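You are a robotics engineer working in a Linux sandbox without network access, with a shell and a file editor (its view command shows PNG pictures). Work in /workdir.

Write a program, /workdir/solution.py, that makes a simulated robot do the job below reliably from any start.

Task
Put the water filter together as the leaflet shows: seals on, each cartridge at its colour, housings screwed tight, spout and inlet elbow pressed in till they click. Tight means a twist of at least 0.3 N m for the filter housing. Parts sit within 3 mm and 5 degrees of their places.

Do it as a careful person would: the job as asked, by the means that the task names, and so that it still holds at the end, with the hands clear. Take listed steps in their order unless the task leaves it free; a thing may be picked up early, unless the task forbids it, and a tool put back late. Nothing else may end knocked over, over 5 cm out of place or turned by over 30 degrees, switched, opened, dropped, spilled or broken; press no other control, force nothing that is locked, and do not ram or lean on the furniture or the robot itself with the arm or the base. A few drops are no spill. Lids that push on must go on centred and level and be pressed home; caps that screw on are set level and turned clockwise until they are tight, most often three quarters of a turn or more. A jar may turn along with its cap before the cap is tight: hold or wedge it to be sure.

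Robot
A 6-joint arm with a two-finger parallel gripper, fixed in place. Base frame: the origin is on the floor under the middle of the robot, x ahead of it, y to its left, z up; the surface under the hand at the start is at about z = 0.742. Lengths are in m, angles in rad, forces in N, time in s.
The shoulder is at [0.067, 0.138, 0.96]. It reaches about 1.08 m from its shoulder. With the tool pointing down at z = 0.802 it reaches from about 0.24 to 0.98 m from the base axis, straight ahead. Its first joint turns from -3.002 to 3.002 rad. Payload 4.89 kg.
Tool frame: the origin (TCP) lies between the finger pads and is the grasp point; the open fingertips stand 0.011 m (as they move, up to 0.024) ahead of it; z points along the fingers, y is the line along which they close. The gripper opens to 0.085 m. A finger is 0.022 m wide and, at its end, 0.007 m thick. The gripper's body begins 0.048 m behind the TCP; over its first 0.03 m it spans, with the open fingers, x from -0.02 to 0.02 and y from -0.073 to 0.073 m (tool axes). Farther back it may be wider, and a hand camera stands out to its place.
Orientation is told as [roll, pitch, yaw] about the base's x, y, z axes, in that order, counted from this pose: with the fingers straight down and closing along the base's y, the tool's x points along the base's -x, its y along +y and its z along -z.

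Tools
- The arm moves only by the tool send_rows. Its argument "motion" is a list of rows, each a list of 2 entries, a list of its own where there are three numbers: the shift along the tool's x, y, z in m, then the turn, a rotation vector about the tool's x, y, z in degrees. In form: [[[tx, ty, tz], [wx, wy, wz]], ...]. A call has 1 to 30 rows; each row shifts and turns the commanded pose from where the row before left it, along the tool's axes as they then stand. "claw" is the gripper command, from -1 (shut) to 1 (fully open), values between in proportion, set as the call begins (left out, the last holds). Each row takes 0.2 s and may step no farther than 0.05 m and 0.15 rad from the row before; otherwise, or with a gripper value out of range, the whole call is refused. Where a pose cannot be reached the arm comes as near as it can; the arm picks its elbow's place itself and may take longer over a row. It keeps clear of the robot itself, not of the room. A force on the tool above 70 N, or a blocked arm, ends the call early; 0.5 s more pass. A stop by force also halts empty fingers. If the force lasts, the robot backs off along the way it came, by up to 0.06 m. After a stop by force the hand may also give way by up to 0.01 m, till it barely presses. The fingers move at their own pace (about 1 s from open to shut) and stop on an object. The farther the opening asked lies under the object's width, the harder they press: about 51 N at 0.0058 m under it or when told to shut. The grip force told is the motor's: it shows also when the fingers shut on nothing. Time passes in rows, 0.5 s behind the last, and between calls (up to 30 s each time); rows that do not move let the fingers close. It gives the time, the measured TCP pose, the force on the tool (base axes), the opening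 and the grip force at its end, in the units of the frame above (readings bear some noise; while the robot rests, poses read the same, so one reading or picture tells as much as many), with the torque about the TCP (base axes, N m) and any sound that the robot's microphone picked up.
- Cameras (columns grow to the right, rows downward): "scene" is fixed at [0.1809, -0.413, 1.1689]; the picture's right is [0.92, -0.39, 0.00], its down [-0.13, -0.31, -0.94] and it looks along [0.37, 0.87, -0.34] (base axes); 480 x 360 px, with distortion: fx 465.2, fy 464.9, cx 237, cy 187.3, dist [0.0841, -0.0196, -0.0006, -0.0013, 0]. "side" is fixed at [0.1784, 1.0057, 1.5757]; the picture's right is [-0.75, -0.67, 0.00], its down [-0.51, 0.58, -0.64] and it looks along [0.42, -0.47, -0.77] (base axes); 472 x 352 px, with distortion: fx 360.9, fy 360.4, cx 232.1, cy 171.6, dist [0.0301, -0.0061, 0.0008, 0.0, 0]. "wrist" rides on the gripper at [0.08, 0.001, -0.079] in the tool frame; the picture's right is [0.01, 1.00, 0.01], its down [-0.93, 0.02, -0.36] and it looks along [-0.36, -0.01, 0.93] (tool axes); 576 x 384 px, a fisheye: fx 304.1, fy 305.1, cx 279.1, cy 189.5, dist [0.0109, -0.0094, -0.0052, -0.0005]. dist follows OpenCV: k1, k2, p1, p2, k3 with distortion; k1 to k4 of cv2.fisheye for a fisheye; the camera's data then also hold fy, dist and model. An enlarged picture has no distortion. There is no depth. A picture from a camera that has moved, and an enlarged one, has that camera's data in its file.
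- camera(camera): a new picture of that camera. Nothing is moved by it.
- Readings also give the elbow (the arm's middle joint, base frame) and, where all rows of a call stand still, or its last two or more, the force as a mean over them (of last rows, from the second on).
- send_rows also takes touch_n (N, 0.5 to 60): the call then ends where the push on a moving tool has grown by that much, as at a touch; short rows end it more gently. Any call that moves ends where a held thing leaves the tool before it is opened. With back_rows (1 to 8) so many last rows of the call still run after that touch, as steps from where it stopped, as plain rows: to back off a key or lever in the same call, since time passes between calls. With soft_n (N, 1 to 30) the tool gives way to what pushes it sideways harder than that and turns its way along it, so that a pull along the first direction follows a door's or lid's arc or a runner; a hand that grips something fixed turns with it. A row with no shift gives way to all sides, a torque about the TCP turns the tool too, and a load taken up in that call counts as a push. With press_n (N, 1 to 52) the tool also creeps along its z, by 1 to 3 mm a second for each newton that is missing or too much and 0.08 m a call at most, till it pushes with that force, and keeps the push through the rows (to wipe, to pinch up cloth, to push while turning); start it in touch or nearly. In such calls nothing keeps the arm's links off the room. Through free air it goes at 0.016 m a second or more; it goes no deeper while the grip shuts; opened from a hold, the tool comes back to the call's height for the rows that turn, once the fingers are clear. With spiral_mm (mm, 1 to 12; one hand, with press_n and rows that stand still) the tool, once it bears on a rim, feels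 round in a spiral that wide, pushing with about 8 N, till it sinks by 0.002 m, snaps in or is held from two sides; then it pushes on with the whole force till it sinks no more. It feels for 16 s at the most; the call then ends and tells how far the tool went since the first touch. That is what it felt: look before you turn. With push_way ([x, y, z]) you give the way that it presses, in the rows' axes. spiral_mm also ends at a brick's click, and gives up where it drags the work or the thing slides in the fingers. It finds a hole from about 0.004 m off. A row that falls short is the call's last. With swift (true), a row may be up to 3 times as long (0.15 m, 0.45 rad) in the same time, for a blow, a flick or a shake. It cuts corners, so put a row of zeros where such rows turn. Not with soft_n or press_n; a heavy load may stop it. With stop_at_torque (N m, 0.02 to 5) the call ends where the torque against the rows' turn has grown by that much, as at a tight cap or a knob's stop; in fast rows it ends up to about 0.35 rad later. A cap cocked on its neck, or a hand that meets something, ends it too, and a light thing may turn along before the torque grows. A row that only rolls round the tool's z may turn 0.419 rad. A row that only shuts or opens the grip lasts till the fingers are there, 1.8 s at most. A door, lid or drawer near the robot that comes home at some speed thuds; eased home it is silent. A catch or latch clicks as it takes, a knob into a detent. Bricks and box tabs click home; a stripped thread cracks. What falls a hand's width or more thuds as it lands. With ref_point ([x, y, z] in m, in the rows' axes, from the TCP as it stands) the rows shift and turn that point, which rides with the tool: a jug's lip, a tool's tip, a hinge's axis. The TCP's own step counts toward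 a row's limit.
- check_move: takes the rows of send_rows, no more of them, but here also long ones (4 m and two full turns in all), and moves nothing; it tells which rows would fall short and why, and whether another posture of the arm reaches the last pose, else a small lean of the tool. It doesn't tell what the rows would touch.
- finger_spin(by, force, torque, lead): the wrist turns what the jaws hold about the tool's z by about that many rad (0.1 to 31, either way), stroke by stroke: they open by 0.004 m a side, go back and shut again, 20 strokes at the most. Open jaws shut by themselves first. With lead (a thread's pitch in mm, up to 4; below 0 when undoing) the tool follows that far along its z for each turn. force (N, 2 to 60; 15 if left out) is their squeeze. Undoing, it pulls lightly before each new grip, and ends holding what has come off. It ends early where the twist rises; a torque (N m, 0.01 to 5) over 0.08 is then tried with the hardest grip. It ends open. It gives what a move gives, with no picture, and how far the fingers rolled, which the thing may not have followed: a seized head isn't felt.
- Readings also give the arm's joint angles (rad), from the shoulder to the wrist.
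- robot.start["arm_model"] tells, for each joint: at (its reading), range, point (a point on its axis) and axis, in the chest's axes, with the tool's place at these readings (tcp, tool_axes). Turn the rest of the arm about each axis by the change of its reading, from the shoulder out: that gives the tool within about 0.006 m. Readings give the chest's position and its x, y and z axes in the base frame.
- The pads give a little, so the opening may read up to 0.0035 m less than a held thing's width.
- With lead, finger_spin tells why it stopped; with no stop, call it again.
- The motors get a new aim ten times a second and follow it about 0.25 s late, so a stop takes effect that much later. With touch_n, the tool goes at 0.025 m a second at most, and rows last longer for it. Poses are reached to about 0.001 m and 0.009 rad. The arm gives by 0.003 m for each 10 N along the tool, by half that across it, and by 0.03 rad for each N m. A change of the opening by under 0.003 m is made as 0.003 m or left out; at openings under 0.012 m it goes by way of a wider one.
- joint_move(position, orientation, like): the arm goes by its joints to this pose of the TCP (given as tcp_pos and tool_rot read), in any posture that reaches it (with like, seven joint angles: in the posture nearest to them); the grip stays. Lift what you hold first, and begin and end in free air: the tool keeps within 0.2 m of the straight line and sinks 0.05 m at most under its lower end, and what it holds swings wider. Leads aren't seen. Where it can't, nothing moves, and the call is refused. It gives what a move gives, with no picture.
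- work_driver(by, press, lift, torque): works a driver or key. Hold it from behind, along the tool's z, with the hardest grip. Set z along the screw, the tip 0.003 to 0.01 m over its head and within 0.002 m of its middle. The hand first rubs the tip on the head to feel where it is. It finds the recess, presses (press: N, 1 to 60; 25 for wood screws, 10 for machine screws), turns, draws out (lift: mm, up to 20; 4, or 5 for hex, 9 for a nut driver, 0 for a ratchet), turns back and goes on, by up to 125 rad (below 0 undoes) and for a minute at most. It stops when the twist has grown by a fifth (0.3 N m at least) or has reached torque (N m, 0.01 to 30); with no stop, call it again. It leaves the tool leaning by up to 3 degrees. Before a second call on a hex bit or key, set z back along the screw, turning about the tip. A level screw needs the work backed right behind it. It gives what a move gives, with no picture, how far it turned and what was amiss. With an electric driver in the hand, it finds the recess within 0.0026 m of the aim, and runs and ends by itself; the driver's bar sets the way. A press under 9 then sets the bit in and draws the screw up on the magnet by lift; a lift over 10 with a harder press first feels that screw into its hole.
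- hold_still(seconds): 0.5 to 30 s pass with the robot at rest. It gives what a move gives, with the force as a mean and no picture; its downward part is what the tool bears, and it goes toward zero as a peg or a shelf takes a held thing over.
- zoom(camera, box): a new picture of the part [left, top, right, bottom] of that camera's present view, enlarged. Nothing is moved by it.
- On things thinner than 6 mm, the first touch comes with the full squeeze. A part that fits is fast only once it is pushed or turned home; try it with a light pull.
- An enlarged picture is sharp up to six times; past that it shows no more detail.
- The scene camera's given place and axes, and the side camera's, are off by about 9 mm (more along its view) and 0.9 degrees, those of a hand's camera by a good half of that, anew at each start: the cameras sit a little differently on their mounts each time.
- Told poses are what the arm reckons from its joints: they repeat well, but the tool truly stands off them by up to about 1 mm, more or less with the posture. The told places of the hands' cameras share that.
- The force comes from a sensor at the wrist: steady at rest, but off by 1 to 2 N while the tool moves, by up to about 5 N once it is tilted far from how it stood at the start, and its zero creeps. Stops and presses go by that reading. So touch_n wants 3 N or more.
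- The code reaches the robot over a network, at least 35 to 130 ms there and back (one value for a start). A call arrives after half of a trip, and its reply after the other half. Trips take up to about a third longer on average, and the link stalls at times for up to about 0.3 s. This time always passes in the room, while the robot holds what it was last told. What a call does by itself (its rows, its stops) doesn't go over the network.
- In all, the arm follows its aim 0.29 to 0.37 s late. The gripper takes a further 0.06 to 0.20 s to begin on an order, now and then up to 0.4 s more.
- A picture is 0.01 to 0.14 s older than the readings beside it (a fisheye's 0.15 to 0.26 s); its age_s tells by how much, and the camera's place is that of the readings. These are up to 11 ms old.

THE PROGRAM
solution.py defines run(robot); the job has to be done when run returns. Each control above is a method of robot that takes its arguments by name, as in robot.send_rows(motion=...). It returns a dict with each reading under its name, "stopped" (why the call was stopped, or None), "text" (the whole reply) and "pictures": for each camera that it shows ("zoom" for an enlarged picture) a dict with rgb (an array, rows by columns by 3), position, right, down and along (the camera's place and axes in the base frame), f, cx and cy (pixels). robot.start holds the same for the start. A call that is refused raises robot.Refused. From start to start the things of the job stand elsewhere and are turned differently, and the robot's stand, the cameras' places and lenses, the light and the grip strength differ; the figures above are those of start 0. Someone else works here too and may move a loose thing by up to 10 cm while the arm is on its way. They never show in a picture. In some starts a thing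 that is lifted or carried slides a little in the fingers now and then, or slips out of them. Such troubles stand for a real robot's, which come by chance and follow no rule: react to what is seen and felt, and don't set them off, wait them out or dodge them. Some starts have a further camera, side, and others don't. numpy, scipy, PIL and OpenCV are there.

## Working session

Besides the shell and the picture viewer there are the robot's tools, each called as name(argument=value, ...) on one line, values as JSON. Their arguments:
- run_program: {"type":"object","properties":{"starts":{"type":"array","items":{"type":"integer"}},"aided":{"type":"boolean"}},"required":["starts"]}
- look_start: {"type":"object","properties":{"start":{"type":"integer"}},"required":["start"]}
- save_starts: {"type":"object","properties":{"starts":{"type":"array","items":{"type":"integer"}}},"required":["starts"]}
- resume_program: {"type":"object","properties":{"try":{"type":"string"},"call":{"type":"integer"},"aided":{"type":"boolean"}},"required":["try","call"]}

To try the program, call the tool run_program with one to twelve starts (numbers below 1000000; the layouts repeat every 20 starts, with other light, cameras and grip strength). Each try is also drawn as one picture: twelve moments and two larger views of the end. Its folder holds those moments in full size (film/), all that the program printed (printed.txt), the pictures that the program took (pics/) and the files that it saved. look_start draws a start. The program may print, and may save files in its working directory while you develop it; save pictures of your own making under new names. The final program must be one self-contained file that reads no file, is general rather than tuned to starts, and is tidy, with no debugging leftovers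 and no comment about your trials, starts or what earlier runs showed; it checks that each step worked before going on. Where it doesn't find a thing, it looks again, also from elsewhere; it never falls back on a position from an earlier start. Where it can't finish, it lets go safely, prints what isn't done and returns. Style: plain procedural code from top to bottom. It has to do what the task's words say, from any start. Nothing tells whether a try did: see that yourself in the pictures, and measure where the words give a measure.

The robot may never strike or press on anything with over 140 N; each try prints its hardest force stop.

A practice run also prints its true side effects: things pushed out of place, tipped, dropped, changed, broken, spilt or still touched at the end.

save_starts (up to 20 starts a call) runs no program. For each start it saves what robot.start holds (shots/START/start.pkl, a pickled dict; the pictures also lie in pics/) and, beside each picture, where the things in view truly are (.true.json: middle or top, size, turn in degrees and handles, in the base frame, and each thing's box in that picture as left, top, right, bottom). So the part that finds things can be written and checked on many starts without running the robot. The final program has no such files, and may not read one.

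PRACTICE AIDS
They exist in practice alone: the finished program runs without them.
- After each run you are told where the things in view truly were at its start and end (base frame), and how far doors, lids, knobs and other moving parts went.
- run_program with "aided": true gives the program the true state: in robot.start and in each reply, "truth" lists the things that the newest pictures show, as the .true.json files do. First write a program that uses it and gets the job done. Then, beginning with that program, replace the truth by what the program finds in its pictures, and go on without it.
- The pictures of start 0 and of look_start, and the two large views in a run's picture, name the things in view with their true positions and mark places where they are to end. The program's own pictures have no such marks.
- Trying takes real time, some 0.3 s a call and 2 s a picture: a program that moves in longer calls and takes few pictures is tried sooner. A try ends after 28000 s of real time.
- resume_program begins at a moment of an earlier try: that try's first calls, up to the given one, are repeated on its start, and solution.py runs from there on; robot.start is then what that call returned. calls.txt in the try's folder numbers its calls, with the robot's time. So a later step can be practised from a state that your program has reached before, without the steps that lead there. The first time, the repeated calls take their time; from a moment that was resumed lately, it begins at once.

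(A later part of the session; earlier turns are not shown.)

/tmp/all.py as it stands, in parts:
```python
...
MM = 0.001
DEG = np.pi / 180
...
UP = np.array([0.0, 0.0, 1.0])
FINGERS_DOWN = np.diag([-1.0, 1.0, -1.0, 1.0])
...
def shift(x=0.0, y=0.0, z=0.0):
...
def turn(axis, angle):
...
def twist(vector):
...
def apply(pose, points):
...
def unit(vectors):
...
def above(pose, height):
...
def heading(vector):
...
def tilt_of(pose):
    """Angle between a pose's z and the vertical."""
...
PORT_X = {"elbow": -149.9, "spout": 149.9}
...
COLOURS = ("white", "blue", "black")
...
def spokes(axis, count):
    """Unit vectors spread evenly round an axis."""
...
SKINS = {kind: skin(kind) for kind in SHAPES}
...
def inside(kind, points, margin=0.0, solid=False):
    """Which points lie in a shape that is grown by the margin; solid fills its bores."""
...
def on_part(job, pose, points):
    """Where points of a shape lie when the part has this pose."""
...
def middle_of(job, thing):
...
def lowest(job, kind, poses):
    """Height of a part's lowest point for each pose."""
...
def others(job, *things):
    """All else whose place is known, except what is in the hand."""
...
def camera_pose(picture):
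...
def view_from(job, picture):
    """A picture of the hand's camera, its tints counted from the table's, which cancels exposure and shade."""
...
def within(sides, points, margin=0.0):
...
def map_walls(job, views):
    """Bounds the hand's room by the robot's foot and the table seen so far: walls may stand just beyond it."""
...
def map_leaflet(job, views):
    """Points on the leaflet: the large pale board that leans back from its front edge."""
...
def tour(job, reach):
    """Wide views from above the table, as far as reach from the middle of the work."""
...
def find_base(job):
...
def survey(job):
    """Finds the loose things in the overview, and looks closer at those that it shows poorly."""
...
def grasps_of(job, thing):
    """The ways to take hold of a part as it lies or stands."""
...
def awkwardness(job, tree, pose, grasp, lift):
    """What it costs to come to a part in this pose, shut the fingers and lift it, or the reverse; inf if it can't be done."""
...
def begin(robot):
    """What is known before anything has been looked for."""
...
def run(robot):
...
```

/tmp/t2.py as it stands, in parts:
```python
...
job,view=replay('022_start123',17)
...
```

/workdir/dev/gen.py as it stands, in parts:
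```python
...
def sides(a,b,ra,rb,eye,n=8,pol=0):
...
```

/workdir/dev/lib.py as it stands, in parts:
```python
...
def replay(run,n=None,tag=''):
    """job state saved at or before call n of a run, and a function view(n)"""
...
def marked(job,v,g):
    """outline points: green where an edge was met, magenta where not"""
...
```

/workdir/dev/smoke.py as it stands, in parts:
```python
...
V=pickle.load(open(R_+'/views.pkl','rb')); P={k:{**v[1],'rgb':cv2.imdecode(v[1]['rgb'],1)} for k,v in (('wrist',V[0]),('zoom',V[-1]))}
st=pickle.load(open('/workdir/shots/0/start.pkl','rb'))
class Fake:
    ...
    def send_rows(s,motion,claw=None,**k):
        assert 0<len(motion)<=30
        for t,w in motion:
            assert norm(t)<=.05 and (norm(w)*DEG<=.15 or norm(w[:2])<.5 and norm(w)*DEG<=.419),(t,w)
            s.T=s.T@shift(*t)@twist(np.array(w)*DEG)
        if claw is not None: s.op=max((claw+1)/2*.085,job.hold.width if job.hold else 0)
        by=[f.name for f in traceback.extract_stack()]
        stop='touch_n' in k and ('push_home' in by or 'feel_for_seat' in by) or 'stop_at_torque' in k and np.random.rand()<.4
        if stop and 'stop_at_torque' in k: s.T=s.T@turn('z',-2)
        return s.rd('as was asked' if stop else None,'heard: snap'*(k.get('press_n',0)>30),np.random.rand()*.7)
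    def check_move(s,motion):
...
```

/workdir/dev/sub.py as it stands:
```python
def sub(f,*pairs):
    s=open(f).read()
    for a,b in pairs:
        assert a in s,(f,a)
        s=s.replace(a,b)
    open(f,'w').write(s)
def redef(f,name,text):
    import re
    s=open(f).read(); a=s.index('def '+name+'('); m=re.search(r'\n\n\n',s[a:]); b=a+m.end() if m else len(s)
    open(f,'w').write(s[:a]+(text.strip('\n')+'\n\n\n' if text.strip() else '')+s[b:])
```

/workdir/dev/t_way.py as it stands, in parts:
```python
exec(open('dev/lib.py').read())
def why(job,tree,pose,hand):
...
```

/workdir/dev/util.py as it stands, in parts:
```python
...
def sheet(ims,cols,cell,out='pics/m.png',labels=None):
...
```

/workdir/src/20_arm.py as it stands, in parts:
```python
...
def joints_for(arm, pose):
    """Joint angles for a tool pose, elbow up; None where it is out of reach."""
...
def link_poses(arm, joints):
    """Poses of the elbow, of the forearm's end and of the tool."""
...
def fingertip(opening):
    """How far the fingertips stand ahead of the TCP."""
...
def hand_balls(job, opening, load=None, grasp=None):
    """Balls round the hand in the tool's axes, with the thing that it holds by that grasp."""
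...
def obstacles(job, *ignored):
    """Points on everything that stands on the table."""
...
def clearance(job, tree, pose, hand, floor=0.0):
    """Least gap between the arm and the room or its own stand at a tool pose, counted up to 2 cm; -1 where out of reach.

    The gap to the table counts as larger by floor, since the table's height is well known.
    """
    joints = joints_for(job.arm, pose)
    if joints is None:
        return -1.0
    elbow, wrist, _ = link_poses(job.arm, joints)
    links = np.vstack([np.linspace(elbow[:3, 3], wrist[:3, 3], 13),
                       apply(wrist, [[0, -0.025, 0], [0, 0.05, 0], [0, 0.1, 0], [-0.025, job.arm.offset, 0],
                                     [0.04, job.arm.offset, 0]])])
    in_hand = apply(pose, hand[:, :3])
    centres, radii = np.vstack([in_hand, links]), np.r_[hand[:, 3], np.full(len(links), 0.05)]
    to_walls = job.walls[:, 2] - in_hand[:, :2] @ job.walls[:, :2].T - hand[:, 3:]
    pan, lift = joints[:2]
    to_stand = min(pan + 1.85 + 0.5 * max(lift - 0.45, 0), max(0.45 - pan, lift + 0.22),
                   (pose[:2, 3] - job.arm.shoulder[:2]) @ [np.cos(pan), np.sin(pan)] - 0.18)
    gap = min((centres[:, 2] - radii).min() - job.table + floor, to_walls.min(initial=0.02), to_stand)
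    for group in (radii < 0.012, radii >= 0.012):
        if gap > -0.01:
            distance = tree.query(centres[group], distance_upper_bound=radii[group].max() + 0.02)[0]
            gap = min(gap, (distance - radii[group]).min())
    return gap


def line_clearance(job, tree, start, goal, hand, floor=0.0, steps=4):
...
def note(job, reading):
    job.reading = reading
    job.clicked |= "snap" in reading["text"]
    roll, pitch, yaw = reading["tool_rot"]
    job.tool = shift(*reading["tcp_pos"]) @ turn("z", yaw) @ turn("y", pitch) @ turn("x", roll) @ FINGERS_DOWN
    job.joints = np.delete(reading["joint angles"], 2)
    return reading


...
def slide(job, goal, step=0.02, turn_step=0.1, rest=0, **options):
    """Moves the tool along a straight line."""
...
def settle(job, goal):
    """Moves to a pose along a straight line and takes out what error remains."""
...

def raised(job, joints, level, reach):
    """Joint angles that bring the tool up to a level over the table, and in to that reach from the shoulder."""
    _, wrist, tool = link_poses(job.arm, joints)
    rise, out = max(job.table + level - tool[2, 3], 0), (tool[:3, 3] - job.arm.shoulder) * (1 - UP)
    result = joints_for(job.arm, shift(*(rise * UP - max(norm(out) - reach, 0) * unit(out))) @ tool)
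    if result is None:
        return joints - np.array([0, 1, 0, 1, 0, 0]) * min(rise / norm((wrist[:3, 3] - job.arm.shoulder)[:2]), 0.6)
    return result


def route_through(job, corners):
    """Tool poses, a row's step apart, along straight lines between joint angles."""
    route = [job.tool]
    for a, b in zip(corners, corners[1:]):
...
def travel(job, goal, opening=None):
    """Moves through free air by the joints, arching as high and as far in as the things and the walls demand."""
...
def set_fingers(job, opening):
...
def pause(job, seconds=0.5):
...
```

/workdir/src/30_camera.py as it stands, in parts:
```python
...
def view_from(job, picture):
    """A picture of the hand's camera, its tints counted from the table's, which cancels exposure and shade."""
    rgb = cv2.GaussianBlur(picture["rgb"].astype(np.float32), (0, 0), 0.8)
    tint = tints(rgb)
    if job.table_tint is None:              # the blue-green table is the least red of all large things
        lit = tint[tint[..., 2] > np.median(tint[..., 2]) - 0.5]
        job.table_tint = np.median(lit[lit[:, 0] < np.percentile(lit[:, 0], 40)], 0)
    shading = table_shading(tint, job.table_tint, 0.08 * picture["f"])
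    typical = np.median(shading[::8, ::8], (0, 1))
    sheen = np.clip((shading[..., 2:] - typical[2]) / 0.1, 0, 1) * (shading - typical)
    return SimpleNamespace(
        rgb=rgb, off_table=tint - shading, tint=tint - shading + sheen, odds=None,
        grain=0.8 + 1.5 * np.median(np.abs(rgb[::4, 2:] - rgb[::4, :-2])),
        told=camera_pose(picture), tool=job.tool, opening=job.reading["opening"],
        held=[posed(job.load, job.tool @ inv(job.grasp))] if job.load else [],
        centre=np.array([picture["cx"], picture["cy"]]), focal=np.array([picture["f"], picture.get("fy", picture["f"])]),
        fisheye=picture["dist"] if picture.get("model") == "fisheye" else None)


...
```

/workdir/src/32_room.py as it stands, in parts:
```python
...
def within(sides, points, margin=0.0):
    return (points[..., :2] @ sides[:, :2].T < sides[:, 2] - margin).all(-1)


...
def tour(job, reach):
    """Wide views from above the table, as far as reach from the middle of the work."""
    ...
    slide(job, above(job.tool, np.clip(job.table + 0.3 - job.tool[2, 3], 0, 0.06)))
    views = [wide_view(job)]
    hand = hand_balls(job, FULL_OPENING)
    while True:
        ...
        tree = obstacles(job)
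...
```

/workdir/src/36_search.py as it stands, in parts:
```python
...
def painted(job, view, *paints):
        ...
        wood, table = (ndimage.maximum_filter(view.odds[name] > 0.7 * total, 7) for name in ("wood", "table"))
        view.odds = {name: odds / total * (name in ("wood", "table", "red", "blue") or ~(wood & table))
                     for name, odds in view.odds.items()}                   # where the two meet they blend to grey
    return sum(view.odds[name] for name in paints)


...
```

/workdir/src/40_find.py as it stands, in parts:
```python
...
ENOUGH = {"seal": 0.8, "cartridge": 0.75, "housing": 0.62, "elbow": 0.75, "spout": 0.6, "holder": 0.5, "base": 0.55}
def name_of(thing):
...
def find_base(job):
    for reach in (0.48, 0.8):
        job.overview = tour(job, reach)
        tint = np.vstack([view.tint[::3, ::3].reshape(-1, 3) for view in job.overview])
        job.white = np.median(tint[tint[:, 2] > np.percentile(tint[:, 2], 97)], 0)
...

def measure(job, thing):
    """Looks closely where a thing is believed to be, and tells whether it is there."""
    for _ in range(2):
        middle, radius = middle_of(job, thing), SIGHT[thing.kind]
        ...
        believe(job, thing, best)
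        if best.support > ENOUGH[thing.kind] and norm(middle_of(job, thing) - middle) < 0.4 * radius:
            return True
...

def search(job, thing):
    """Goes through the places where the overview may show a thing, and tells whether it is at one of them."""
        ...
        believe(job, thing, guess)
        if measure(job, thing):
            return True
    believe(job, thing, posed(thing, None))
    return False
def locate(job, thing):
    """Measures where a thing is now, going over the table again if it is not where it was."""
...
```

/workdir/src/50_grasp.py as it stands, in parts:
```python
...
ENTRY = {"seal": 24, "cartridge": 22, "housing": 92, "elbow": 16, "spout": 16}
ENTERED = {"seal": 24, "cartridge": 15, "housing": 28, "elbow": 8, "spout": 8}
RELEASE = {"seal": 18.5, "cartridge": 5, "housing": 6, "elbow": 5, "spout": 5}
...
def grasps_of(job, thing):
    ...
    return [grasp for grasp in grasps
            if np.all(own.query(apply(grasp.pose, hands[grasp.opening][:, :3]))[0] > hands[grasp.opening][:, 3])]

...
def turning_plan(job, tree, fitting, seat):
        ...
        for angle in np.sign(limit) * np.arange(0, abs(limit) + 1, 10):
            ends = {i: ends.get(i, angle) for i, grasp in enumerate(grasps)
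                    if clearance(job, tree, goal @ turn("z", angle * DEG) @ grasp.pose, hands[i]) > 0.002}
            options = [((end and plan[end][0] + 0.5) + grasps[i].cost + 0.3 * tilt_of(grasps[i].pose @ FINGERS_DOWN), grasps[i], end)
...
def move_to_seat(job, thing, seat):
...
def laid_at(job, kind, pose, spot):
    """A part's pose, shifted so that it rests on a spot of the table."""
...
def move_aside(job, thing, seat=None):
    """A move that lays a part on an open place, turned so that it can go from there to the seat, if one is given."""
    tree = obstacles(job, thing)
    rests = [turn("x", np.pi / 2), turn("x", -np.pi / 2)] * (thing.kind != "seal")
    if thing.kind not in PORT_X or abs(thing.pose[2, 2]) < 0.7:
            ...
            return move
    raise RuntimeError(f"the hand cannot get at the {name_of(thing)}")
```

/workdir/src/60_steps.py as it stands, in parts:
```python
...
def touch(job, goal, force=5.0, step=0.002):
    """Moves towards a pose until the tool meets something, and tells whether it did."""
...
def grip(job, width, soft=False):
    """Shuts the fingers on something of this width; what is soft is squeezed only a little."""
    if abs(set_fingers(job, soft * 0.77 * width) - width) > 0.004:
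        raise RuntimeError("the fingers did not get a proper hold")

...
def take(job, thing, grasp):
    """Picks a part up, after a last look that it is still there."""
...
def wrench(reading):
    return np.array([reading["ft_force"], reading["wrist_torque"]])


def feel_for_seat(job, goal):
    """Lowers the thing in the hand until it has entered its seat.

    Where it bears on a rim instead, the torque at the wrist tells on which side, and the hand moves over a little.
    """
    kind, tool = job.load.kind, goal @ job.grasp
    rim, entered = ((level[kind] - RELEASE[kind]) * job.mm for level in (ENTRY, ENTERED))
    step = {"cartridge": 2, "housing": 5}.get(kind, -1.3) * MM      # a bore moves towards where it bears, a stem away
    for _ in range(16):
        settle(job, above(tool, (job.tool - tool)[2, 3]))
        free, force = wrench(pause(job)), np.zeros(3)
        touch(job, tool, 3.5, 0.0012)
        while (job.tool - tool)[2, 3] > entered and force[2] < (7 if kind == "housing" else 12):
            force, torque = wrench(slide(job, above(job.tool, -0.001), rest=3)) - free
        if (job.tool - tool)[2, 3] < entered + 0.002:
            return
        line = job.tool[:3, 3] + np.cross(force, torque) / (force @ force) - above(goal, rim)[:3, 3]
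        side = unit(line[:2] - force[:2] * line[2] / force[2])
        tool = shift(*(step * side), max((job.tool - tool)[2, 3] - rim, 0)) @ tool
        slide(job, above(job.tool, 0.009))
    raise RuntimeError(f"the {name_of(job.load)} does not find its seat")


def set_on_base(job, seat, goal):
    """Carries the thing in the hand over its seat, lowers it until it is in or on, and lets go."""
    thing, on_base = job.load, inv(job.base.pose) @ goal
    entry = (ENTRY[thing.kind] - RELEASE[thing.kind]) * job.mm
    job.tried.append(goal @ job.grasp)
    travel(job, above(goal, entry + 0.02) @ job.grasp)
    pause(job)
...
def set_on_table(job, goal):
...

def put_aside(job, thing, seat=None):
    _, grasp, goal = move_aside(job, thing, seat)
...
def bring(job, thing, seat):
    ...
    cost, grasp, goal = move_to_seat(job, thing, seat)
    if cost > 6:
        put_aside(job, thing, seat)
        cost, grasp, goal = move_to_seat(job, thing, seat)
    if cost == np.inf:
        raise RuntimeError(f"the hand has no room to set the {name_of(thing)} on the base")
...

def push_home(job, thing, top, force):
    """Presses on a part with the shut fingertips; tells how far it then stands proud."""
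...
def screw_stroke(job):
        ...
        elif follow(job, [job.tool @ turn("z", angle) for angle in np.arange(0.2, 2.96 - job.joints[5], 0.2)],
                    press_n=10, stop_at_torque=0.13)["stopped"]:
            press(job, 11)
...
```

```bash
cd /workdir && cat > /tmp/e.py <<'E'
exec(open('dev/sub.py').read())
redef('src/60_steps.py','feel_for_seat','''
def feel_for_seat(job, goal):
    """Lowers the thing in the hand until it has entered its seat.

    It may have slid along the pads. Where it bears on a rim, the hand goes on to the likeliest offset
    that is left, going also by the side on which it bears, which the torque at the wrist tells.
    """
    kind, tool = job.load.kind, goal @ job.grasp
    rim, entered = ((level[kind] - RELEASE[kind]) * job.mm for level in (ENTRY, ENTERED))
    catch, lead = {"cartridge": (2.3, 0), "housing": (3.5, 0.06)}.get(kind, (1.2, -0.12))
    along, across = np.mgrid[-14:14.1:0.5, -4:4.1:0.5]
    offsets = apply(turn("z", heading(tool[:3, 1])), np.dstack([across, along, 0 * along])) * MM
    odds, offset = 1 / (1 + (along / 3) ** 2) / (1 + (across / 1.3) ** 2) ** 2, np.zeros(3)
    for _ in range(20):
        settle(job, shift(*offset) @ above(tool, (job.tool - tool)[2, 3]))
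        free, force = wrench(pause(job)), np.zeros(3)
        touch(job, shift(*offset) @ tool, 3.5, 0.0012)
        while (job.tool - tool)[2, 3] > entered and force[2] < (7 if kind == "housing" else 12):
            force, torque = wrench(slide(job, above(job.tool, -0.001), rest=3)) - free
        if (job.tool - tool)[2, 3] < entered + 0.002:
            return
        line = job.tool[:3, 3] + np.cross(force, torque) / (force @ force) - above(goal, rim)[:3, 3]
        side = np.clip((line - force * line[2] / force[2]) / MM, -12, 12)
        odds *= np.where(norm(offsets - offset, axis=2) < catch * MM, 0.01, np.exp(lead * unit(offsets - offset) @ side))
        offset = offsets.reshape(-1, 3)[ndimage.gaussian_filter(odds, catch).argmax()]
        tool = above(tool, max((job.tool - tool)[2, 3] - rim, 0))
        slide(job, above(job.tool, 0.009))
    raise RuntimeError(f"the {name_of(job.load)} does not find its seat")
''')
redef('src/20_arm.py','raised','''
def raised(job, joints, level, reach):
    """Joint angles that bring the tool up to a level over the table and in to that reach, clear of the arm's stand."""
    _, wrist, tool = link_poses(job.arm, joints)
    rise, out = max(job.table + level - tool[2, 3], 0), (tool[:3, 3] - job.arm.shoulder) * (1 - UP)
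    if rise == 0 and norm(out) <= reach:
        return joints
    result = joints_for(job.arm, shift(*(rise * UP - max(norm(out) - reach, 0) * unit(out))) @ tool)
    if result is None:
        return joints - np.array([0, 1, 0, 1, 0, 0]) * min(rise / norm((wrist[:3, 3] - job.arm.shoulder)[:2]), 0.6)
    upright = max(-0.19 - result[1], 0)
    return result + [max(-1.75 - result[0], 0), upright, -upright, 0, 0, 0]
''')
sub('src/20_arm.py',("to_walls.min(initial=0.02), to_stand)","to_walls.min(initial=0.02), max(to_stand, to_stand / 12))"))
sub('src/50_grasp.py',
("""            ends = {i: ends.get(i, angle) for i, grasp in enumerate(grasps)
                    if clearance(job, tree, goal @ turn("z", angle * DEG) @ grasp.pose, hands[i]) > 0.002}""",
"""            tools = [goal @ turn("z", angle * DEG) @ grasp.pose for grasp in grasps]
            ends = {i: ends.get(i, angle) for i, tool in enumerate(tools)
                    if line_clearance(job, tree, tool @ shift(z=-0.055), tool, hands[i], steps=1) > 0.002}"""),
("[0] > hands[grasp.opening][:, 3])]","[0] > hands[grasp.opening][:, 3] + MM)]"))
sub('src/60_steps.py',
('''    if abs(set_fingers(job, soft * 0.77 * width) - width) > 0.004:
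''','''    with suppress(RuntimeError):            # a jolt as the part settles between the pads does no harm
        set_fingers(job, soft * 0.77 * width)
    if abs(job.reading["opening"] - width) > 0.004:
'''))
redef('src/60_steps.py','put_aside','''
def drag_out(job, thing):
    """Draws a part that the fingers cannot get round towards the open table, with the fingertips astride its top."""
    tree, points = obstacles(job, thing), on_part(job, thing.pose, SKINS[thing.kind])
    way = max(spokes(UP, 24), key=lambda way: np.sort(tree.query(points[::3] + 0.01 * way)[0])[:len(points) // 12].mean())
    crest = points[points[:, 2] > points[:, 2].max() - 0.003]
    top = crest[np.argmax(crest @ way)] if thing.kind == "seal" else crest.mean(0)
    opening = {"cartridge": 0.013, "housing": 0.02}.get(thing.kind, 0.0)
    hand = hand_balls(job, opening)
    tools = [shift(*top) @ turn("z", heading(way)) @ turn("y", lean * DEG) @ turn("z", side * DEG) @ FINGERS_DOWN
             @ shift(z=-fingertip(opening)) for lean in (0, 15, 30) for side in (90, -90, 0, 180)]
    for tool in tools:
        if min(line_clearance(job, tree, shift(*end) @ tool, tool, hand, 0.006) for end in (0.04 * UP, 0.045 * way)) > 0.001:
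            travel(job, above(tool, 0.04), opening)
            settle(job, above(tool, 0.015))
            touch(job, above(tool, -0.006), 5, 0.001)
            touch(job, shift(*(0.045 * way)) @ job.tool, 25)
            slide(job, above(job.tool, 0.04), 0.005)
            return
    raise RuntimeError(f"the hand cannot get at the {name_of(thing)}")


def put_aside(job, thing, seat=None):
    cost, grasp, goal = move_aside(job, thing, seat)
    if cost == np.inf:
        drag_out(job, thing)
    else:
        take(job, thing, grasp)
        set_on_table(job, goal)
    locate(job, thing)
''')
sub('src/60_steps.py',('''    if cost > 6:
        put_aside(job, thing, seat)
        cost, grasp, goal = move_to_seat(job, thing, seat)
''','''    for bearable in (6, 20, 20):
        if cost > bearable:
            put_aside(job, thing, seat)
            cost, grasp, goal = move_to_seat(job, thing, seat)
'''))
sub('src/50_grasp.py',('''    raise RuntimeError(f"the hand cannot get at the {name_of(thing)}")''','''    return np.inf, None, None'''))
sub('src/40_find.py',
('''def measure(job, thing):
    """Looks closely where a thing is believed to be, and tells whether it is there."""
    for _ in range(2):''','''def measure(job, thing, leniency=0.0):
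    """Looks closely where a thing is believed to be, and tells whether it is there."""
    for doubt in (0, 0, 0.04):'''),
("if best.support > ENOUGH[thing.kind] and norm","if best.support > ENOUGH[thing.kind] - doubt - leniency and norm"),
("def search(job, thing):","def search(job, thing, leniency=0.0):"),
("""        if measure(job, thing):
            return True
    believe""","""        if measure(job, thing, leniency):
            return True
    believe"""),
("""    for reach in (0.48, 0.8):
        job.overview = tour(job, reach)
        if search(job, thing):""","""    for reach, leniency in ((0.48, 0), (0.8, 0.08)):
        job.overview = tour(job, reach)
        if search(job, thing, leniency):"""))
E
python /tmp/e.py
cat > dev/t_kin.py <<'E'
"""Whole handling sequence against a kinematic dummy with perfect sight: t_kin.py seed shake runs..."""
exec(open('dev/lib.py').read())
import traceback
st=pickle.load(open('shots/0/start.pkl','rb')); seed,shake=int(sys.argv[1]),float(sys.argv[2]); R=np.random.default_rng(seed)
class Fake:
    class Refused(Exception): pass
    op=.085; n=0
    def rd(s,stopped=None,text='',tq=0):
        e=Rotation.from_matrix((s.T@FINGERS_DOWN)[:3,:3]).as_euler('xyz'); L=job.arm.limits; job.arm.limits=L+[-.1,.1]; j=joints_for(job.arm,s.T); job.arm.limits=L
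        if j is None: out.append('BEYOND'+str([f.name for f in traceback.extract_stack()][4:-3])); j=job.joints
        return {'stopped':stopped,'text':text,'clock':0,'tcp_pos':s.T[:3,3],'tool_rot':e,'joint angles':np.insert(j,2,0),'opening':s.op,'ft_force':[0,0,0],'wrist_torque':[0,0,tq]}
    def send_rows(s,motion,claw=None,**k):
        assert 0<len(motion)<=30; s.n+=len(motion)
        for t,w in motion:
            assert norm(t)<=.05 and (norm(w)*DEG<=.15 or norm(w[:2])<.5 and norm(w)*DEG<=.419),(t,w)
            s.T=s.T@shift(*t)@twist(np.array(w)*DEG)
        if claw is not None: s.op=max((claw+1)/2*.085,job.hold.width if job.hold else 0)
        by=[f.name for f in traceback.extract_stack()]
        stop='touch_n' in k and ('push_home' in by or 'feel_for_seat' in by) or 'stop_at_torque' in k and R.random()<.6
        if stop and 'stop_at_torque' in k: s.T=s.T@turn('z',-min(2,.2*len(motion)))
        return s.rd('as was asked' if stop else None,'heard: snap'*(k.get('press_n',0)>30),.7)
    def check_move(s,motion): return {'text':''}
    def hold_still(s,**k): return s.rd()
def fit(job,thing,*a,**k):
    r=copy(thing); r.support=.95; r.shown=100
    if thing.seat is not None and thing.kind=='seal': r.pose=job.base.pose@thing.seat
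    if thing.seat is None and thing.kind in PORT_X and abs(thing.pose[2,2])<.01: p=thing.pose; r.pose=laid_at(job,thing.kind,p@turn('z',-np.arctan(p[2,0]/p[2,1])),middle_of(job,thing)[:2])
    elif thing.seat is None and thing.kind!='base' and lowest(job,thing.kind,thing.pose)<job.table-.003: r.pose=above(thing.pose,job.table-lowest(job,thing.kind,thing.pose))
    return r
wide_view=close_view=lambda job,*a:SimpleNamespace(told=job.tool@job.camera,tool=job.tool); polished=lambda job,g,v:g; check_neighbours=lambda *a:None
study_base=lambda job:COLOURS; survey=lambda job:None; begin=lambda robot:job
_pa,_dr,_wd,_in=put_aside,drag_out,withdraw,install
def put_aside(job,th,seat=None): out.append('aside '+th.kind); _pa(job,th,seat)
def drag_out(job,th): out.append('drag'); _dr(job,th); th.pose=shift(*(job.tool[:2,3]-middle_of(job,th)[:2])*.6)@th.pose
def withdraw(job):
    e=sys.exception(); out.append(f'[{e} '+'>'.join(f.name for f in traceback.extract_tb(e.__traceback__)[1:])+']'); pickle.dump({k:v for k,v in vars(job).items() if k not in('robot','lens')},open(f'/tmp/kin_{name[-3:]}_{len(out)}.pkl','wb')); _wd(job)
def install(job,th,seat):
    if R.random()<shake:
        tree=obstacles(job,th)
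        for _ in range(50):
            p=laid_at(job,th.kind,turn('z',R.random()*6.3)@turn('x',(th.kind!='seal')*R.choice([-1,1])*np.pi/2),middle_of(job,th)[:2]+R.random()*(job.base.pose-th.pose)[:2,3]+R.normal(size=2)*.07)
            if within(job.table_edges,p[:3,3],.07) and tree.query(on_part(job,p,SKINS[th.kind]))[0].min()>.003 and not inside('base',apply(inv(job.base.pose),p[:3,3])/job.mm): th.pose=p; break
    _in(job,th,seat)
_print=print; print=lambda *a:None
for name in sys.argv[3:]:
    f=sorted(glob.glob(f'runs/{name}/state_*install.pkl'))[0]; job,_=replay(name,int(f.split('_')[-2]),'install'); job.robot=Fake(); job.robot.T=job.tool; out=[]; t0=time.time()
    for g in sorted(glob.glob(f'runs/{name}/state_*take.pkl')):
        for a,b in zip(job.things,pickle.load(open(g,'rb'))['things']):
            if a.pose is None: a.pose=b.pose
    try: run(job.robot)
    except Exception: out.append(traceback.format_exc(-2))
    _print(name[-3:],'%.0fs'%(time.time()-t0),job.robot.n,sum(t.seat is not None for t in job.things),*[k+'*%d'%n*(n>1) for k in dict.fromkeys(out) for n in [out.count(k)]],flush=True)
E
echo "030_start140 023_start121 023_start122 030_start143 030_start144 030_start145 024_start126 030_start147 024_start128 030_start149" > /tmp/A; echo "024_start130 030_start151 030_start152 024_start133 024_start134 024_start135 030_start137 030_start138 030_start139 024_start127" > /tmp/B
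export OMP_NUM_THREADS=1 OPENBLAS_NUM_THREADS=1; (timeout 570 python dev/t_kin.py 0 0 $(cat /tmp/A) > /tmp/a.txt 2>&1 &  timeout 570 python dev/t_kin.py 0 0 $(cat /tmp/B) > /tmp/b.txt 2>&1; wait); cat /tmp/a.txt /tmp/b.txt | cut -c1-400
```

```text
140 3s 102 0 Traceback (most recent call last):
  File "/tmp/all.py", line 455, in project
    return pixels(view, apply(inv(eye_of(job, view)), points))
  File "/tmp/all.py", line 446, in pixels
    if view.fisheye is None:
       ^^^^^^^^^^^^
AttributeError: 'types.SimpleNamespace' object has no attribute 'fisheye'

121 2s 74 0 Traceback (most recent call last):
  File "/tmp/all.py", line 455, in project
    return pixels(view, apply(inv(eye_of(job, view)), points))
  File "/tmp/all.py", line 446, in pixels
    if view.fisheye is None:
       ^^^^^^^^^^^^
AttributeError: 'types.SimpleNamespace' object has no attribute 'fisheye'

122 2s 78 0 Traceback (most recent call last):
  File "/tmp/all.py", line 455, in project
    return pixels(view, apply(inv(eye_of(job, view)), points))
  File "/tmp/all.py", line 446, in pixels
    if view.fisheye is None:
       ^^^^^^^^^^^^
AttributeError: 'types.SimpleNamespace' object has no attribute 'fisheye'

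143 1s 74 0 Traceback (most recent call last):
  File "/tmp/all.py", line 455, in project
    return pixels(view, apply(inv(eye_of(job, view)), points))
  File "/tmp/all.py", line 446, in pixels
    if view.fisheye is None:
       ^^^^^^^^^^^^
AttributeError: 'types.SimpleNamespace' object has no attribute 'fisheye'

144 3s 84 0 Traceback (most recent call last):
  File "/tmp/all.py", line 455, in project
    return pixels(view, apply(inv(eye_of(job, view)), points))
  File "/tmp/all.py", line 446, in pixels
    if view.fisheye is None:
       ^^^^^^^^^^^^
AttributeError: 'types.SimpleNamespace' object has no attribute 'fisheye'

145 2s 97 0 Traceback (most recent call last):
  File "/tmp/all.py", line 455, in project
    return pixels(view, apply(inv(eye_of(job, view)), points))
  File "/tmp/all.py", line 446, in pixels
    if view.fisheye is None:
       ^^^^^^^^^^^^
AttributeError: 'types.SimpleNamespace' object has no attribute 'fisheye'

126 3s 78 0 Traceback (most recent call last):
  File "/tmp/all.py", line 455, in project
    return pixels(view, apply(inv(eye_of(job, view)), points))
  File "/tmp/all.py", line 446, in pixels
    if view.fisheye is None:
       ^^^^^^^^^^^^
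AttributeError: 'types.SimpleNamespace' object has no attribute 'fisheye'

147 3s 90 0 Traceback (most recent call last):
  File "/tmp/all.py", line 455, in project
    return pixels(view, apply(inv(eye_of(job, view)), points))
  File "/tmp/all.py", line 446, in pixels
    if view.fisheye is None:
       ^^^^^^^^^^^^
AttributeError: 'types.SimpleNamespace' object has no attribute 'fisheye'

128 2s 73 0 Traceback (most recent call last):
  File "/tmp/all.py", line 455, in project
    return pixels(view, apply(inv(eye_of(job, view)), points))
  File "/tmp/all.py", line 446, in pixels
    if view.fisheye is None:
       ^^^^^^^^^^^^
AttributeError: 'types.SimpleNamespace' object has no attribute 'fisheye'

149 2s 74 0 Traceback (most recent call last):
  File "/tmp/all.py", line 455, in project
    return pixels(view, apply(inv(eye_of(job, view)), points))
  File "/tmp/all.py", line 446, in pixels
    if view.fisheye is None:
       ^^^^^^^^^^^^
AttributeError: 'types.SimpleNamespace' object has no attribute 'fisheye'

130 2s 103 0 Traceback (most recent call last):
  File "/tmp/all.py", line 455, in project
    return pixels(view, apply(inv(eye_of(job, view)), points))
  File "/tmp/all.py", line 446, in pixels
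    if view.fisheye is None:
       ^^^^^^^^^^^^
AttributeError: 'types.SimpleNamespace' object has no attribute 'fisheye'

151 3s 93 0 Traceback (most recent call last):
  File "/tmp/all.py", line 455, in project
    return pixels(view, apply(inv(eye_of(job, view)), points))
  File "/tmp/all.py", line 446, in pixels
    if view.fisheye is None:
       ^^^^^^^^^^^^
AttributeError: 'types.SimpleNamespace' object has no attribute 'fisheye'

152 2s 77 0 Traceback (most recent call last):
  File "/tmp/all.py", line 455, in project
    return pixels(view, apply(inv(eye_of(job, view)), points))
  File "/tmp/all.py", line 446, in pixels
    if view.fisheye is None:
       ^^^^^^^^^^^^
AttributeError: 'types.SimpleNamespace' object has no attribute 'fisheye'

133 1s 78 0 Traceback (most recent call last):
  File "/tmp/all.py", line 455, in project
    return pixels(view, apply(inv(eye_of(job, view)), points))
  File "/tmp/all.py", line 446, in pixels
    if view.fisheye is None:
       ^^^^^^^^^^^^
AttributeError: 'types.SimpleNamespace' object has no attribute 'fisheye'

134 3s 71 0 Traceback (most recent call last):
  File "/tmp/all.py", line 455, in project
    return pixels(view, apply(inv(eye_of(job, view)), points))
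  File "/tmp/all.py", line 446, in pixels
    if view.fisheye is None:
       ^^^^^^^^^^^^
AttributeError: 'types.SimpleNamespace' object has no attribute 'fisheye'

135 2s 105 0 Traceback (most recent call last):
  File "/tmp/all.py", line 455, in project
    return pixels(view, apply(inv(eye_of(job, view)), points))
  File "/tmp/all.py", line 446, in pixels
    if view.fisheye is None:
       ^^^^^^^^^^^^
AttributeError: 'types.SimpleNamespace' object has no attribute 'fisheye'

137 1s 93 0 Traceback (most recent call last):
  File "/tmp/all.py", line 455, in project
    return pixels(view, apply(inv(eye_of(job, view)), points))
  File "/tmp/all.py", line 446, in pixels
    if view.fisheye is None:
       ^^^^^^^^^^^^
AttributeError: 'types.SimpleNamespace' object has no attribute 'fisheye'

138 2s 80 0 Traceback (most recent call last):
  File "/tmp/all.py", line 455, in project
    return pixels(view, apply(inv(eye_of(job, view)), points))
  File "/tmp/all.py", line 446, in pixels
    if view.fisheye is None:
       ^^^^^^^^^^^^
AttributeError: 'types.SimpleNamespace' object has no attribute 'fisheye'

139 1s 99 0 Traceback (most recent call last):
  File "/tmp/all.py", line 455, in project
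    return pixels(view, apply(inv(eye_of(job, view)), points))
  File "/tmp/all.py", line 446, in pixels
    if view.fisheye is None:
       ^^^^^^^^^^^^
AttributeError: 'types.SimpleNamespace' object has no attribute 'fisheye'

127 3s 98 0 Traceback (most recent call last):
  File "/tmp/all.py", line 455, in project
    return pixels(view, apply(inv(eye_of(job, view)), points))
  File "/tmp/all.py", line 446, in pixels
    if view.fisheye is None:
       ^^^^^^^^^^^^
AttributeError: 'types.SimpleNamespace' object has no attribute 'fisheye'
```

```bash
cd /workdir && sed -i 's/^study_base=lambda job:COLOURS;/ring_middle=lambda job:np.zeros(2); study_base=lambda job:COLOURS;/; s/except Exception: out.append(traceback.format_exc(-2))/except Exception: _print(traceback.format_exc(-2)); break/' dev/t_kin.py && cat > dev/kin.sh <<'E'
#!/bin/sh
# kin.sh seed shake
export OMP_NUM_THREADS=1 OPENBLAS_NUM_THREADS=1
python dev/t_kin.py $1 $2 030_start140 023_start121 023_start122 030_start143 030_start144 030_start145 024_start126 030_start147 024_start128 030_start149 > /tmp/a.txt 2>&1 &
python dev/t_kin.py $1 $2 024_start130 030_start151 030_start152 024_start133 024_start134 024_start135 030_start137 030_start138 030_start139 024_start127 > /tmp/b.txt 2>&1; wait; cat /tmp/a.txt /tmp/b.txt | cut -c1-330
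E
chmod +x dev/kin.sh; dev/kin.sh 0 0
```

```text
Still running in the background as job /tmp/bash_jobs.1000/d4deeb59560d (pid 7395).
```

```bash
cat /tmp/a.txt /tmp/b.txt | cut -c1-330; ps aux | grep t_kin | head -3 | cut -c1-100
```

```text
140 93s 3699 11 aside housing aside elbow
121 50s 3638 11 aside elbow
122 47s 3182 11 aside elbow
143 23s 3253 11
144 558s 3113 9 aside housing aside elbow*6 drag*6 [the hand cannot get at the elbow bring>put_aside>put_aside>drag_out>drag_out]*5 [the elbow could not be fitted install>install]
145 80s 3529 11 aside elbow aside spout
130 18s 3046 11
151 18s 3430 11
152 50s 3032 11 aside elbow
133 17s 3069 11
134 18s 3189 11
135 453s 3218 9 aside elbow*5 drag*5 [the hand cannot get at the elbow bring>put_aside>put_aside>drag_out>drag_out]*5 [the elbow could not be fitted install>install]
137 140s 3426 11 aside elbow*2 drag
138 458s 2790 9 aside elbow*5 drag*5 [the hand cannot get at the elbow bring>put_aside>put_aside>drag_out>drag_out]*5 [the elbow could not be fitted install>install]
agent     7624  0.0  0.0   4320  2672 ?        S    10:00   0:00 grep t_kin
```

```bash
cd /workdir && pkill -f t_kin; export OMP_NUM_THREADS=1; grep -h "take elbow\|aside elbow" runs/030_start144/log.txt runs/030_start138/log.txt runs/024_start135/log.txt runs/025_start135/log.txt; cat > /tmp/t.py <<'E'
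exec(open('dev/lib.py').read())
ims=[]
for s,run in (('144','030'),('135','024'),('138','030'),('137','030')):
    F=sorted(glob.glob(f'/tmp/kin_{s}_*.pkl'))
    j2,view=replay(f'{run}_start{s}',[int(l.split()[1][1:]) for l in open(f'runs/{run}_start{s}/log.txt') if '== elbow' in l][0]+13)
    for job in [SimpleNamespace(**pickle.load(open(f,'rb'))) for f in F[:1]]+[j2]:
        th=[t for t in job.things if t.kind=='elbow'][0]; tree=obstacles(job,th); job.tried=[]
        A=sorted((round(awkwardness(job,tree,th.pose,g,.04)+g.cost,1),round(g.width*1e3),round(tilt_of(th.pose@g.pose@FINGERS_DOWN)/DEG)) for g in grasps_of(job,th))
        print(s,th.pose[:3,3].round(4),len(A),[tuple(map(float,a)) for a in A[:4]])
    v=view([k for k in view.all if k<=int(j2.file.split('_')[-2])+9][-3]); ims.append(marked(j2,v,th))
sheet(ims,4,380)
E
python /tmp/t.py
```

```text
1450 c943 take elbow w 34 cost 0.0 tilt 45 awk 2.9
1410 c856 aside elbow
1410 c856 take elbow w 19 cost 1.0 tilt 10 awk 1.7
1480 c882 take elbow w 37 cost 0.0 tilt 45 awk 1.6
 961 c537 take elbow w 35 cost 0.0 tilt 30 awk 1.6
1148 c670 take elbow w 35 cost 0.0 tilt 25 awk 0.6
1352 c812 take elbow w 35 cost 0.0 tilt 30 awk 0.8
 157 c79 take elbow w 35 cost 0.0 tilt 35 awk 2.0
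144 [ 0.5758 -0.1715  0.7463] 346 [(inf, 14.0, 0.0), (inf, 14.0, 0.0), (inf, 14.0, 0.0), (inf, 14.0, 0.0)]
144 [ 0.5939 -0.1534  0.7602] 348 [(1.6, 17.0, 10.0), (1.6, 17.0, 10.0), (1.7, 17.0, 20.0), (1.7, 17.0, 20.0)]
135 [0.9833 0.1461 0.7497] 350 [(inf, 15.0, 0.0), (inf, 15.0, 0.0), (inf, 15.0, 0.0), (inf, 15.0, 0.0)]
135 [0.9886 0.1504 0.7641] 346 [(1.5, 18.0, 10.0), (1.5, 18.0, 10.0), (1.7, 18.0, 20.0), (1.7, 18.0, 20.0)]
138 [0.8212 0.0892 0.7588] 358 [(inf, 16.0, 0.0), (inf, 16.0, 0.0), (inf, 16.0, 0.0), (inf, 16.0, 0.0)]
138 [0.8213 0.0893 0.7736] 358 [(2.7, 19.0, 10.0), (2.7, 19.0, 10.0), (2.9, 53.0, 20.0), (2.9, 53.0, 20.0)]
137 [0.7654 0.2772 0.7647] 348 [(1.9, 48.0, 0.0), (1.9, 48.0, 0.0), (1.9, 48.0, 10.0), (1.9, 48.0, 10.0)]
```

View /workdir/pics/m.png

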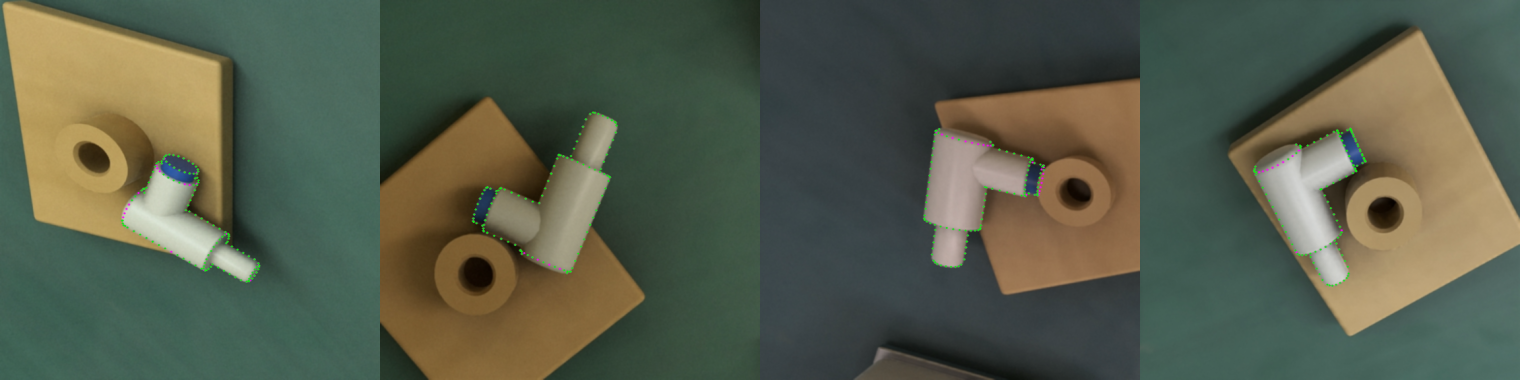

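```bash
cd /workdir && python - <<'E'
exec(open('dev/sub.py').read())
sub('dev/t_kin.py',("abs(thing.pose[2,2])<.01:","abs(thing.pose[2,2])<.01 and lowest(job,thing.kind,thing.pose)<job.table+.003:"))
sub('src/50_grasp.py',("""    rests = [turn("x", np.pi / 2), turn("x", -np.pi / 2)] * (thing""","""    if all(awkwardness(job, tree, thing.pose, grasp, 0.04) + grasp.cost > 7 for grasp in grasps_of(job, thing)):
        return np.inf, None, None
    rests = [turn("x", np.pi / 2), turn("x", -np.pi / 2)] * (thing"""))
E
sed -i 's/^python /timeout 560 python /' dev/kin.sh; dev/kin.sh 0 0
```

```text
140 88s 3699 11 aside housing aside elbow
121 47s 3638 11 aside elbow
122 46s 3182 11 aside elbow
143 21s 3253 11
144 30s 3205 11 aside housing
145 73s 3709 11 aside elbow aside spout
126 25s 3050 11
147 44s 3012 11 aside spout
128 54s 3262 11 aside spout aside elbow
149 52s 3507 11 aside spout aside elbow
130 17s 3046 11
151 18s 3430 11
152 47s 3032 11 aside elbow
133 16s 3069 11
134 17s 3189 11
135 23s 3218 9 aside elbow*5 drag*5 [the hand cannot get at the elbow bring>put_aside>put_aside>drag_out>drag_out]*5 [the elbow could not be fitted install>install]
137 52s 3279 11 aside elbow
138 48s 3233 11 aside elbow
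139 47s 3152 11 aside elbow
127 44s 3178 11 aside spout
```

```bash
cd /workdir && python - <<'E'
exec(open('dev/lib.py').read())
for g in sorted(glob.glob('runs/024_start135/state_*.pkl'))[5::12]+['/tmp/kin_135_3.pkl']:
    d=pickle.load(open(g,'rb')); t=[t for t in d['things'] if t.kind=='elbow'][0]
    if t.pose is not None: print(g[-18:],t.pose[:3,3].round(4),round(t.pose[2,2],3),round(t.support,2),round(lowest(SimpleNamespace(**d),'elbow',t.pose)-d['table'],4))
E
sed -i 's/^timeout 560 python /timeout 1700 python /' dev/kin.sh; dev/kin.sh 1 0.3
```

```text
tate_0076_take.pkl [0.9884 0.1505 0.7639] 0.005 0.86 -0.0037
tate_0194_take.pkl [0.9884 0.1505 0.7639] 0.005 0.86 -0.0037
tate_0304_take.pkl [0.9884 0.1505 0.7639] 0.005 0.86 -0.0037
tate_0537_take.pkl [0.9886 0.1504 0.7641] -0.003 0.9 0.0142
te_0893_mishap.pkl [0.7127 0.0676 0.7958] 1.0 0.91 0.055
/tmp/kin_135_3.pkl [0.9833 0.1461 0.7497] 0.005 0.95 0.0
140 9s 506 2 aside seal*5 drag*5 [the hand cannot get at the seal bring>put_aside>put_aside>drag_out>drag_out]*5 [the seal could not be fitted install>install]
121 49s 3309 11 aside elbow
122 45s 3399 11 aside elbow
143 22s 3272 11
144 31s 3516 11 aside cartridge*3 drag*3 aside housing
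145 76s 3437 11 aside elbow aside spout
126 19s 2914 11
147 47s 3005 11 aside spout
128 53s 3488 11 aside spout aside elbow
149 53s 3528 11 aside spout aside elbow
130 16s 3122 11
151 17s 3275 11
152 48s 3099 11 aside elbow
133 16s 3734 11 [the housing is not screwed down screw_tight]
134 81s 3264 11 aside seal aside elbow
135 57s 3426 11 aside cartridge aside elbow
137 52s 3215 11 aside elbow
138 57s 4003 11 aside cartridge [the housing is not screwed down screw_tight] aside elbow
139 8s 586 2 aside seal*5 drag*5 [the hand cannot get at the seal bring>put_aside>put_aside>drag_out>drag_out]*5 [the seal could not be fitted install>install]
127 61s 3128 11 aside housing aside spout
```

```bash
cd /workdir && cat > /tmp/t.py <<'E'
exec(open('dev/t_way.py').read().split("if __name__")[0])
for s in ('140','139'):
    job=SimpleNamespace(**pickle.load(open(sorted(glob.glob(f'/tmp/kin_{s}_*.pkl'))[0],'rb'))); th=[t for t in job.things if t.kind=='seal' and t.seat is None][0]; tree=obstacles(job,th)
    print(s,th.pose[:3,3].round(3),'in base',(apply(inv(job.base.pose),th.pose[:3,3])/job.mm).round(),'gap',tree.query(on_part(job,th.pose,SKINS['seal']))[0].min(),[(o.kind,round(1e3*norm((middle_of(job,o)-th.pose[:3,3])[:2]))) for o in others(job,th) if norm((middle_of(job,o)-th.pose[:3,3])[:2])<.1],cKDTree(job.leaflet[:,:2]).query(th.pose[:2,3])[0])
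E
python /tmp/t.py
```

```text
140 [0.719 0.564 0.742] in base [-54. 143. -36.] gap 0.0045026831971593335 [] 0.13723015192035254
139 [0.878 0.042 0.73 ] in base [-318.   87.  -36.] gap 0.004378291399474542 [] 0.05289317844579616
```

```bash
cd /workdir && export OMP_NUM_THREADS=1 && cat > /tmp/t.py <<'E'
exec(open('dev/lib.py').read())
import json,resource
for s in ('140','139'):
    job=SimpleNamespace(**pickle.load(open(sorted(glob.glob(f'/tmp/kin_{s}_*.pkl'))[0],'rb'))); th=[t for t in job.things if t.kind=='seal' and t.seat is None][0]
    print(s,'xy distance to rack',cKDTree(job.rack[:,:2]).query(th.pose[:2,3])[0].round(4))
rss=lambda:resource.getrusage(0).ru_maxrss//1024
st=pickle.load(open('shots/0/start.pkl','rb')); print('rss',rss())
def pic(f):
    j=json.load(open(f[:-3]+'json')); j['rgb']=cv2.imread(f)[...,::-1].copy(); return j
F=sorted(glob.glob('runs/030_start136/pics/*wrist.png')); print(len(F),list(pic(F[1])))
st['text']=''
class R: start=st
job=begin(R); job.table_tint=None; view_from(job,pic(F[0])); V=[]
for f in F[1:]:
    p=pic(f); job.tool=camera_pose(p)@inv(job.camera); V.append(view_from(job,p))
map_walls(job,V); print('rss',rss()); tour=lambda *a:V; t=time.time()
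find_base(job); print(time.time()-t,job.base.support,job.base.pose[:3,3],'rss',rss())
map_leaflet(job,V); measure=lambda *a:True; t=time.time(); survey(job); print(time.time()-t,'rss',rss())
E
timeout 500 python /tmp/t.py
```

```text
Traceback (most recent call last):
  File "/tmp/t.py", line 5, in <module>
    print(s,'xy distance to rack',cKDTree(job.rack[:,:2]).query(th.pose[:2,3])[0].round(4))
                                  ^^^^^^^^^^^^^^^^^^^^^^^^^^^^^^^^^^^^^^^^^^^^^^^^^^^^^
AttributeError: 'float' object has no attribute 'round'
```

```bash
cd /workdir && export OMP_NUM_THREADS=1 && sed -i 's/\[0\]\.round(4))/[0])/' /tmp/t.py && timeout 500 python /tmp/t.py 2>&1 | tail -12
```

```text
140 xy distance to rack 0.0009584182867527747
139 xy distance to rack 0.0004357768857714392
rss 91
11 ['position', 'right', 'down', 'along', 'f', 'cx', 'cy', 'fy', 'dist', 'model', 'age_s', 'rgb']
rss 225
10.066701173782349 0.7906976744186046 [0.58715676 0.01145235 0.77603266] rss 368
47.62781810760498 rss 453
```

```bash
cd /workdir && export OMP_NUM_THREADS=1 && cat >> /tmp/t.py <<'E'
v=V[0]
for k,a in vars(v).items():
    for n,b in (a.items() if isinstance(a,dict) else [('',a)]):
        if isinstance(b,np.ndarray) and b.nbytes>1e5: print(k,n,b.dtype,b.nbytes//1000,end='; ')
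E
sed -i 's/^map_leaflet(job,V); measure.*$/import tracemalloc; tracemalloc.start()\nfor f in (lambda:map_walls(job,V),lambda:map_leaflet(job,V),lambda:candidates(job,job.things[-1],V,2),lambda:candidates(job,job.things[-2],V,2),lambda:map_rack(job,V)): tracemalloc.reset_peak(); f(); print([x>>20 for x in tracemalloc.get_traced_memory()],rss())/' /tmp/t.py; timeout 550 python /tmp/t.py 2>&1 | tail -9
```

```text
11 ['position', 'right', 'down', 'along', 'f', 'cx', 'cy', 'fy', 'dist', 'model', 'age_s', 'rgb']
rss 224
10.442408323287964 0.7906976744186046 [0.58715676 0.01145235 0.77603266] rss 368
[0, 39] 368
[0, 94] 452
[17, 70] 452
[34, 87] 452
[34, 128] 453
rgb  float32 2654; off_table  float32 2654; tint  float32 2654; odds white float32 884; odds blue float32 884; odds black float32 884; odds red float32 884; odds wood float32 884; odds pale blue float32 884; odds grey float32 884; odds table float32 884; odds glassy float32 884; sought ('glassy', 'grey', 'white', 'pale blue') float32 1769; sought ('pale blue',) float32 1769; 
```

```bash
cd /workdir && export OMP_NUM_THREADS=1 && python - <<'E'
exec(open('dev/sub.py').read())
sub('src/32_room.py',("    return (points[..., :2] @ sides[:, :2].T < sides[:, 2] - margin).all(-1)","    return np.all([points[..., :2] @ side[:2] < side[2] - margin for side in sides], 0)"))
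sub('src/36_search.py',("""{name: odds / total * (name in ("wood", "table", "red", "blue") or ~(wood & table))""","""{name: np.float16(odds / total * (name in ("wood", "table", "red", "blue") or ~(wood & table)))"""),
("    return sum(view.odds[name] for name in paints)","    return sum(np.float32(view.odds[name]) for name in paints)"))
sub('src/30_camera.py',("off_table=tint - shading,","off_table=np.float16(tint - shading),"))
sub('src/32_room.py',("""    views = [wide_view(job)]
    hand =""","""    for view in job.overview:
        view.odds = view.sought = view.tint = None
    views = [wide_view(job)]
    hand ="""))
E
timeout 550 python /tmp/t.py 2>&1 | tail -8 | cut -c1-100; grep -n "overview" src/*.py | cut -c1-140
```

```text
rss 208
11.189530849456787 0.7906976744186046 [0.58715676 0.01145235 0.77603266] rss 319
[0, 39] 319
[0, 45] 319
[17, 70] 319
[34, 87] 319
[34, 79] 319
rgb  float32 2654; off_table  float16 1327; tint  float32 2654; odds white float16 442; odds blue fl
src/32_room.py:97:    for view in job.overview:
src/32_room.py:102:        map_walls(job, job.overview + views)
src/40_find.py:40:        job.overview = tour(job, reach)
src/40_find.py:41:        tint = np.vstack([view.tint[::3, ::3].reshape(-1, 3) for view in job.overview])
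src/40_find.py:43:        for guess, views in candidates(job, job.base, job.overview, 12)[:4]:
src/40_find.py:53:        map_leaflet(job, job.overview)
src/40_find.py:120:    """Goes through the places where the overview may show a thing, and tells whether it is at one of them."""
src/40_find.py:121:    for guess in islice(guesses_in(job, thing, job.overview, 12), 4):
src/40_find.py:135:        job.overview = tour(job, reach)
src/40_find.py:159:    """Finds the loose things in the overview, and looks closer at those that it shows poorly."""
src/40_find.py:162:        for thing, guess in zip(alike, guesses_in(job, new_thing(alike[0].kind, alike[0].colour), job.overview,
src/40_find.py:165:    map_rack(job, job.overview)
src/70_run.py:10:        mm=MM, table=0.742, bracket=np.eye(4), table_tint=None, overview=[],
```

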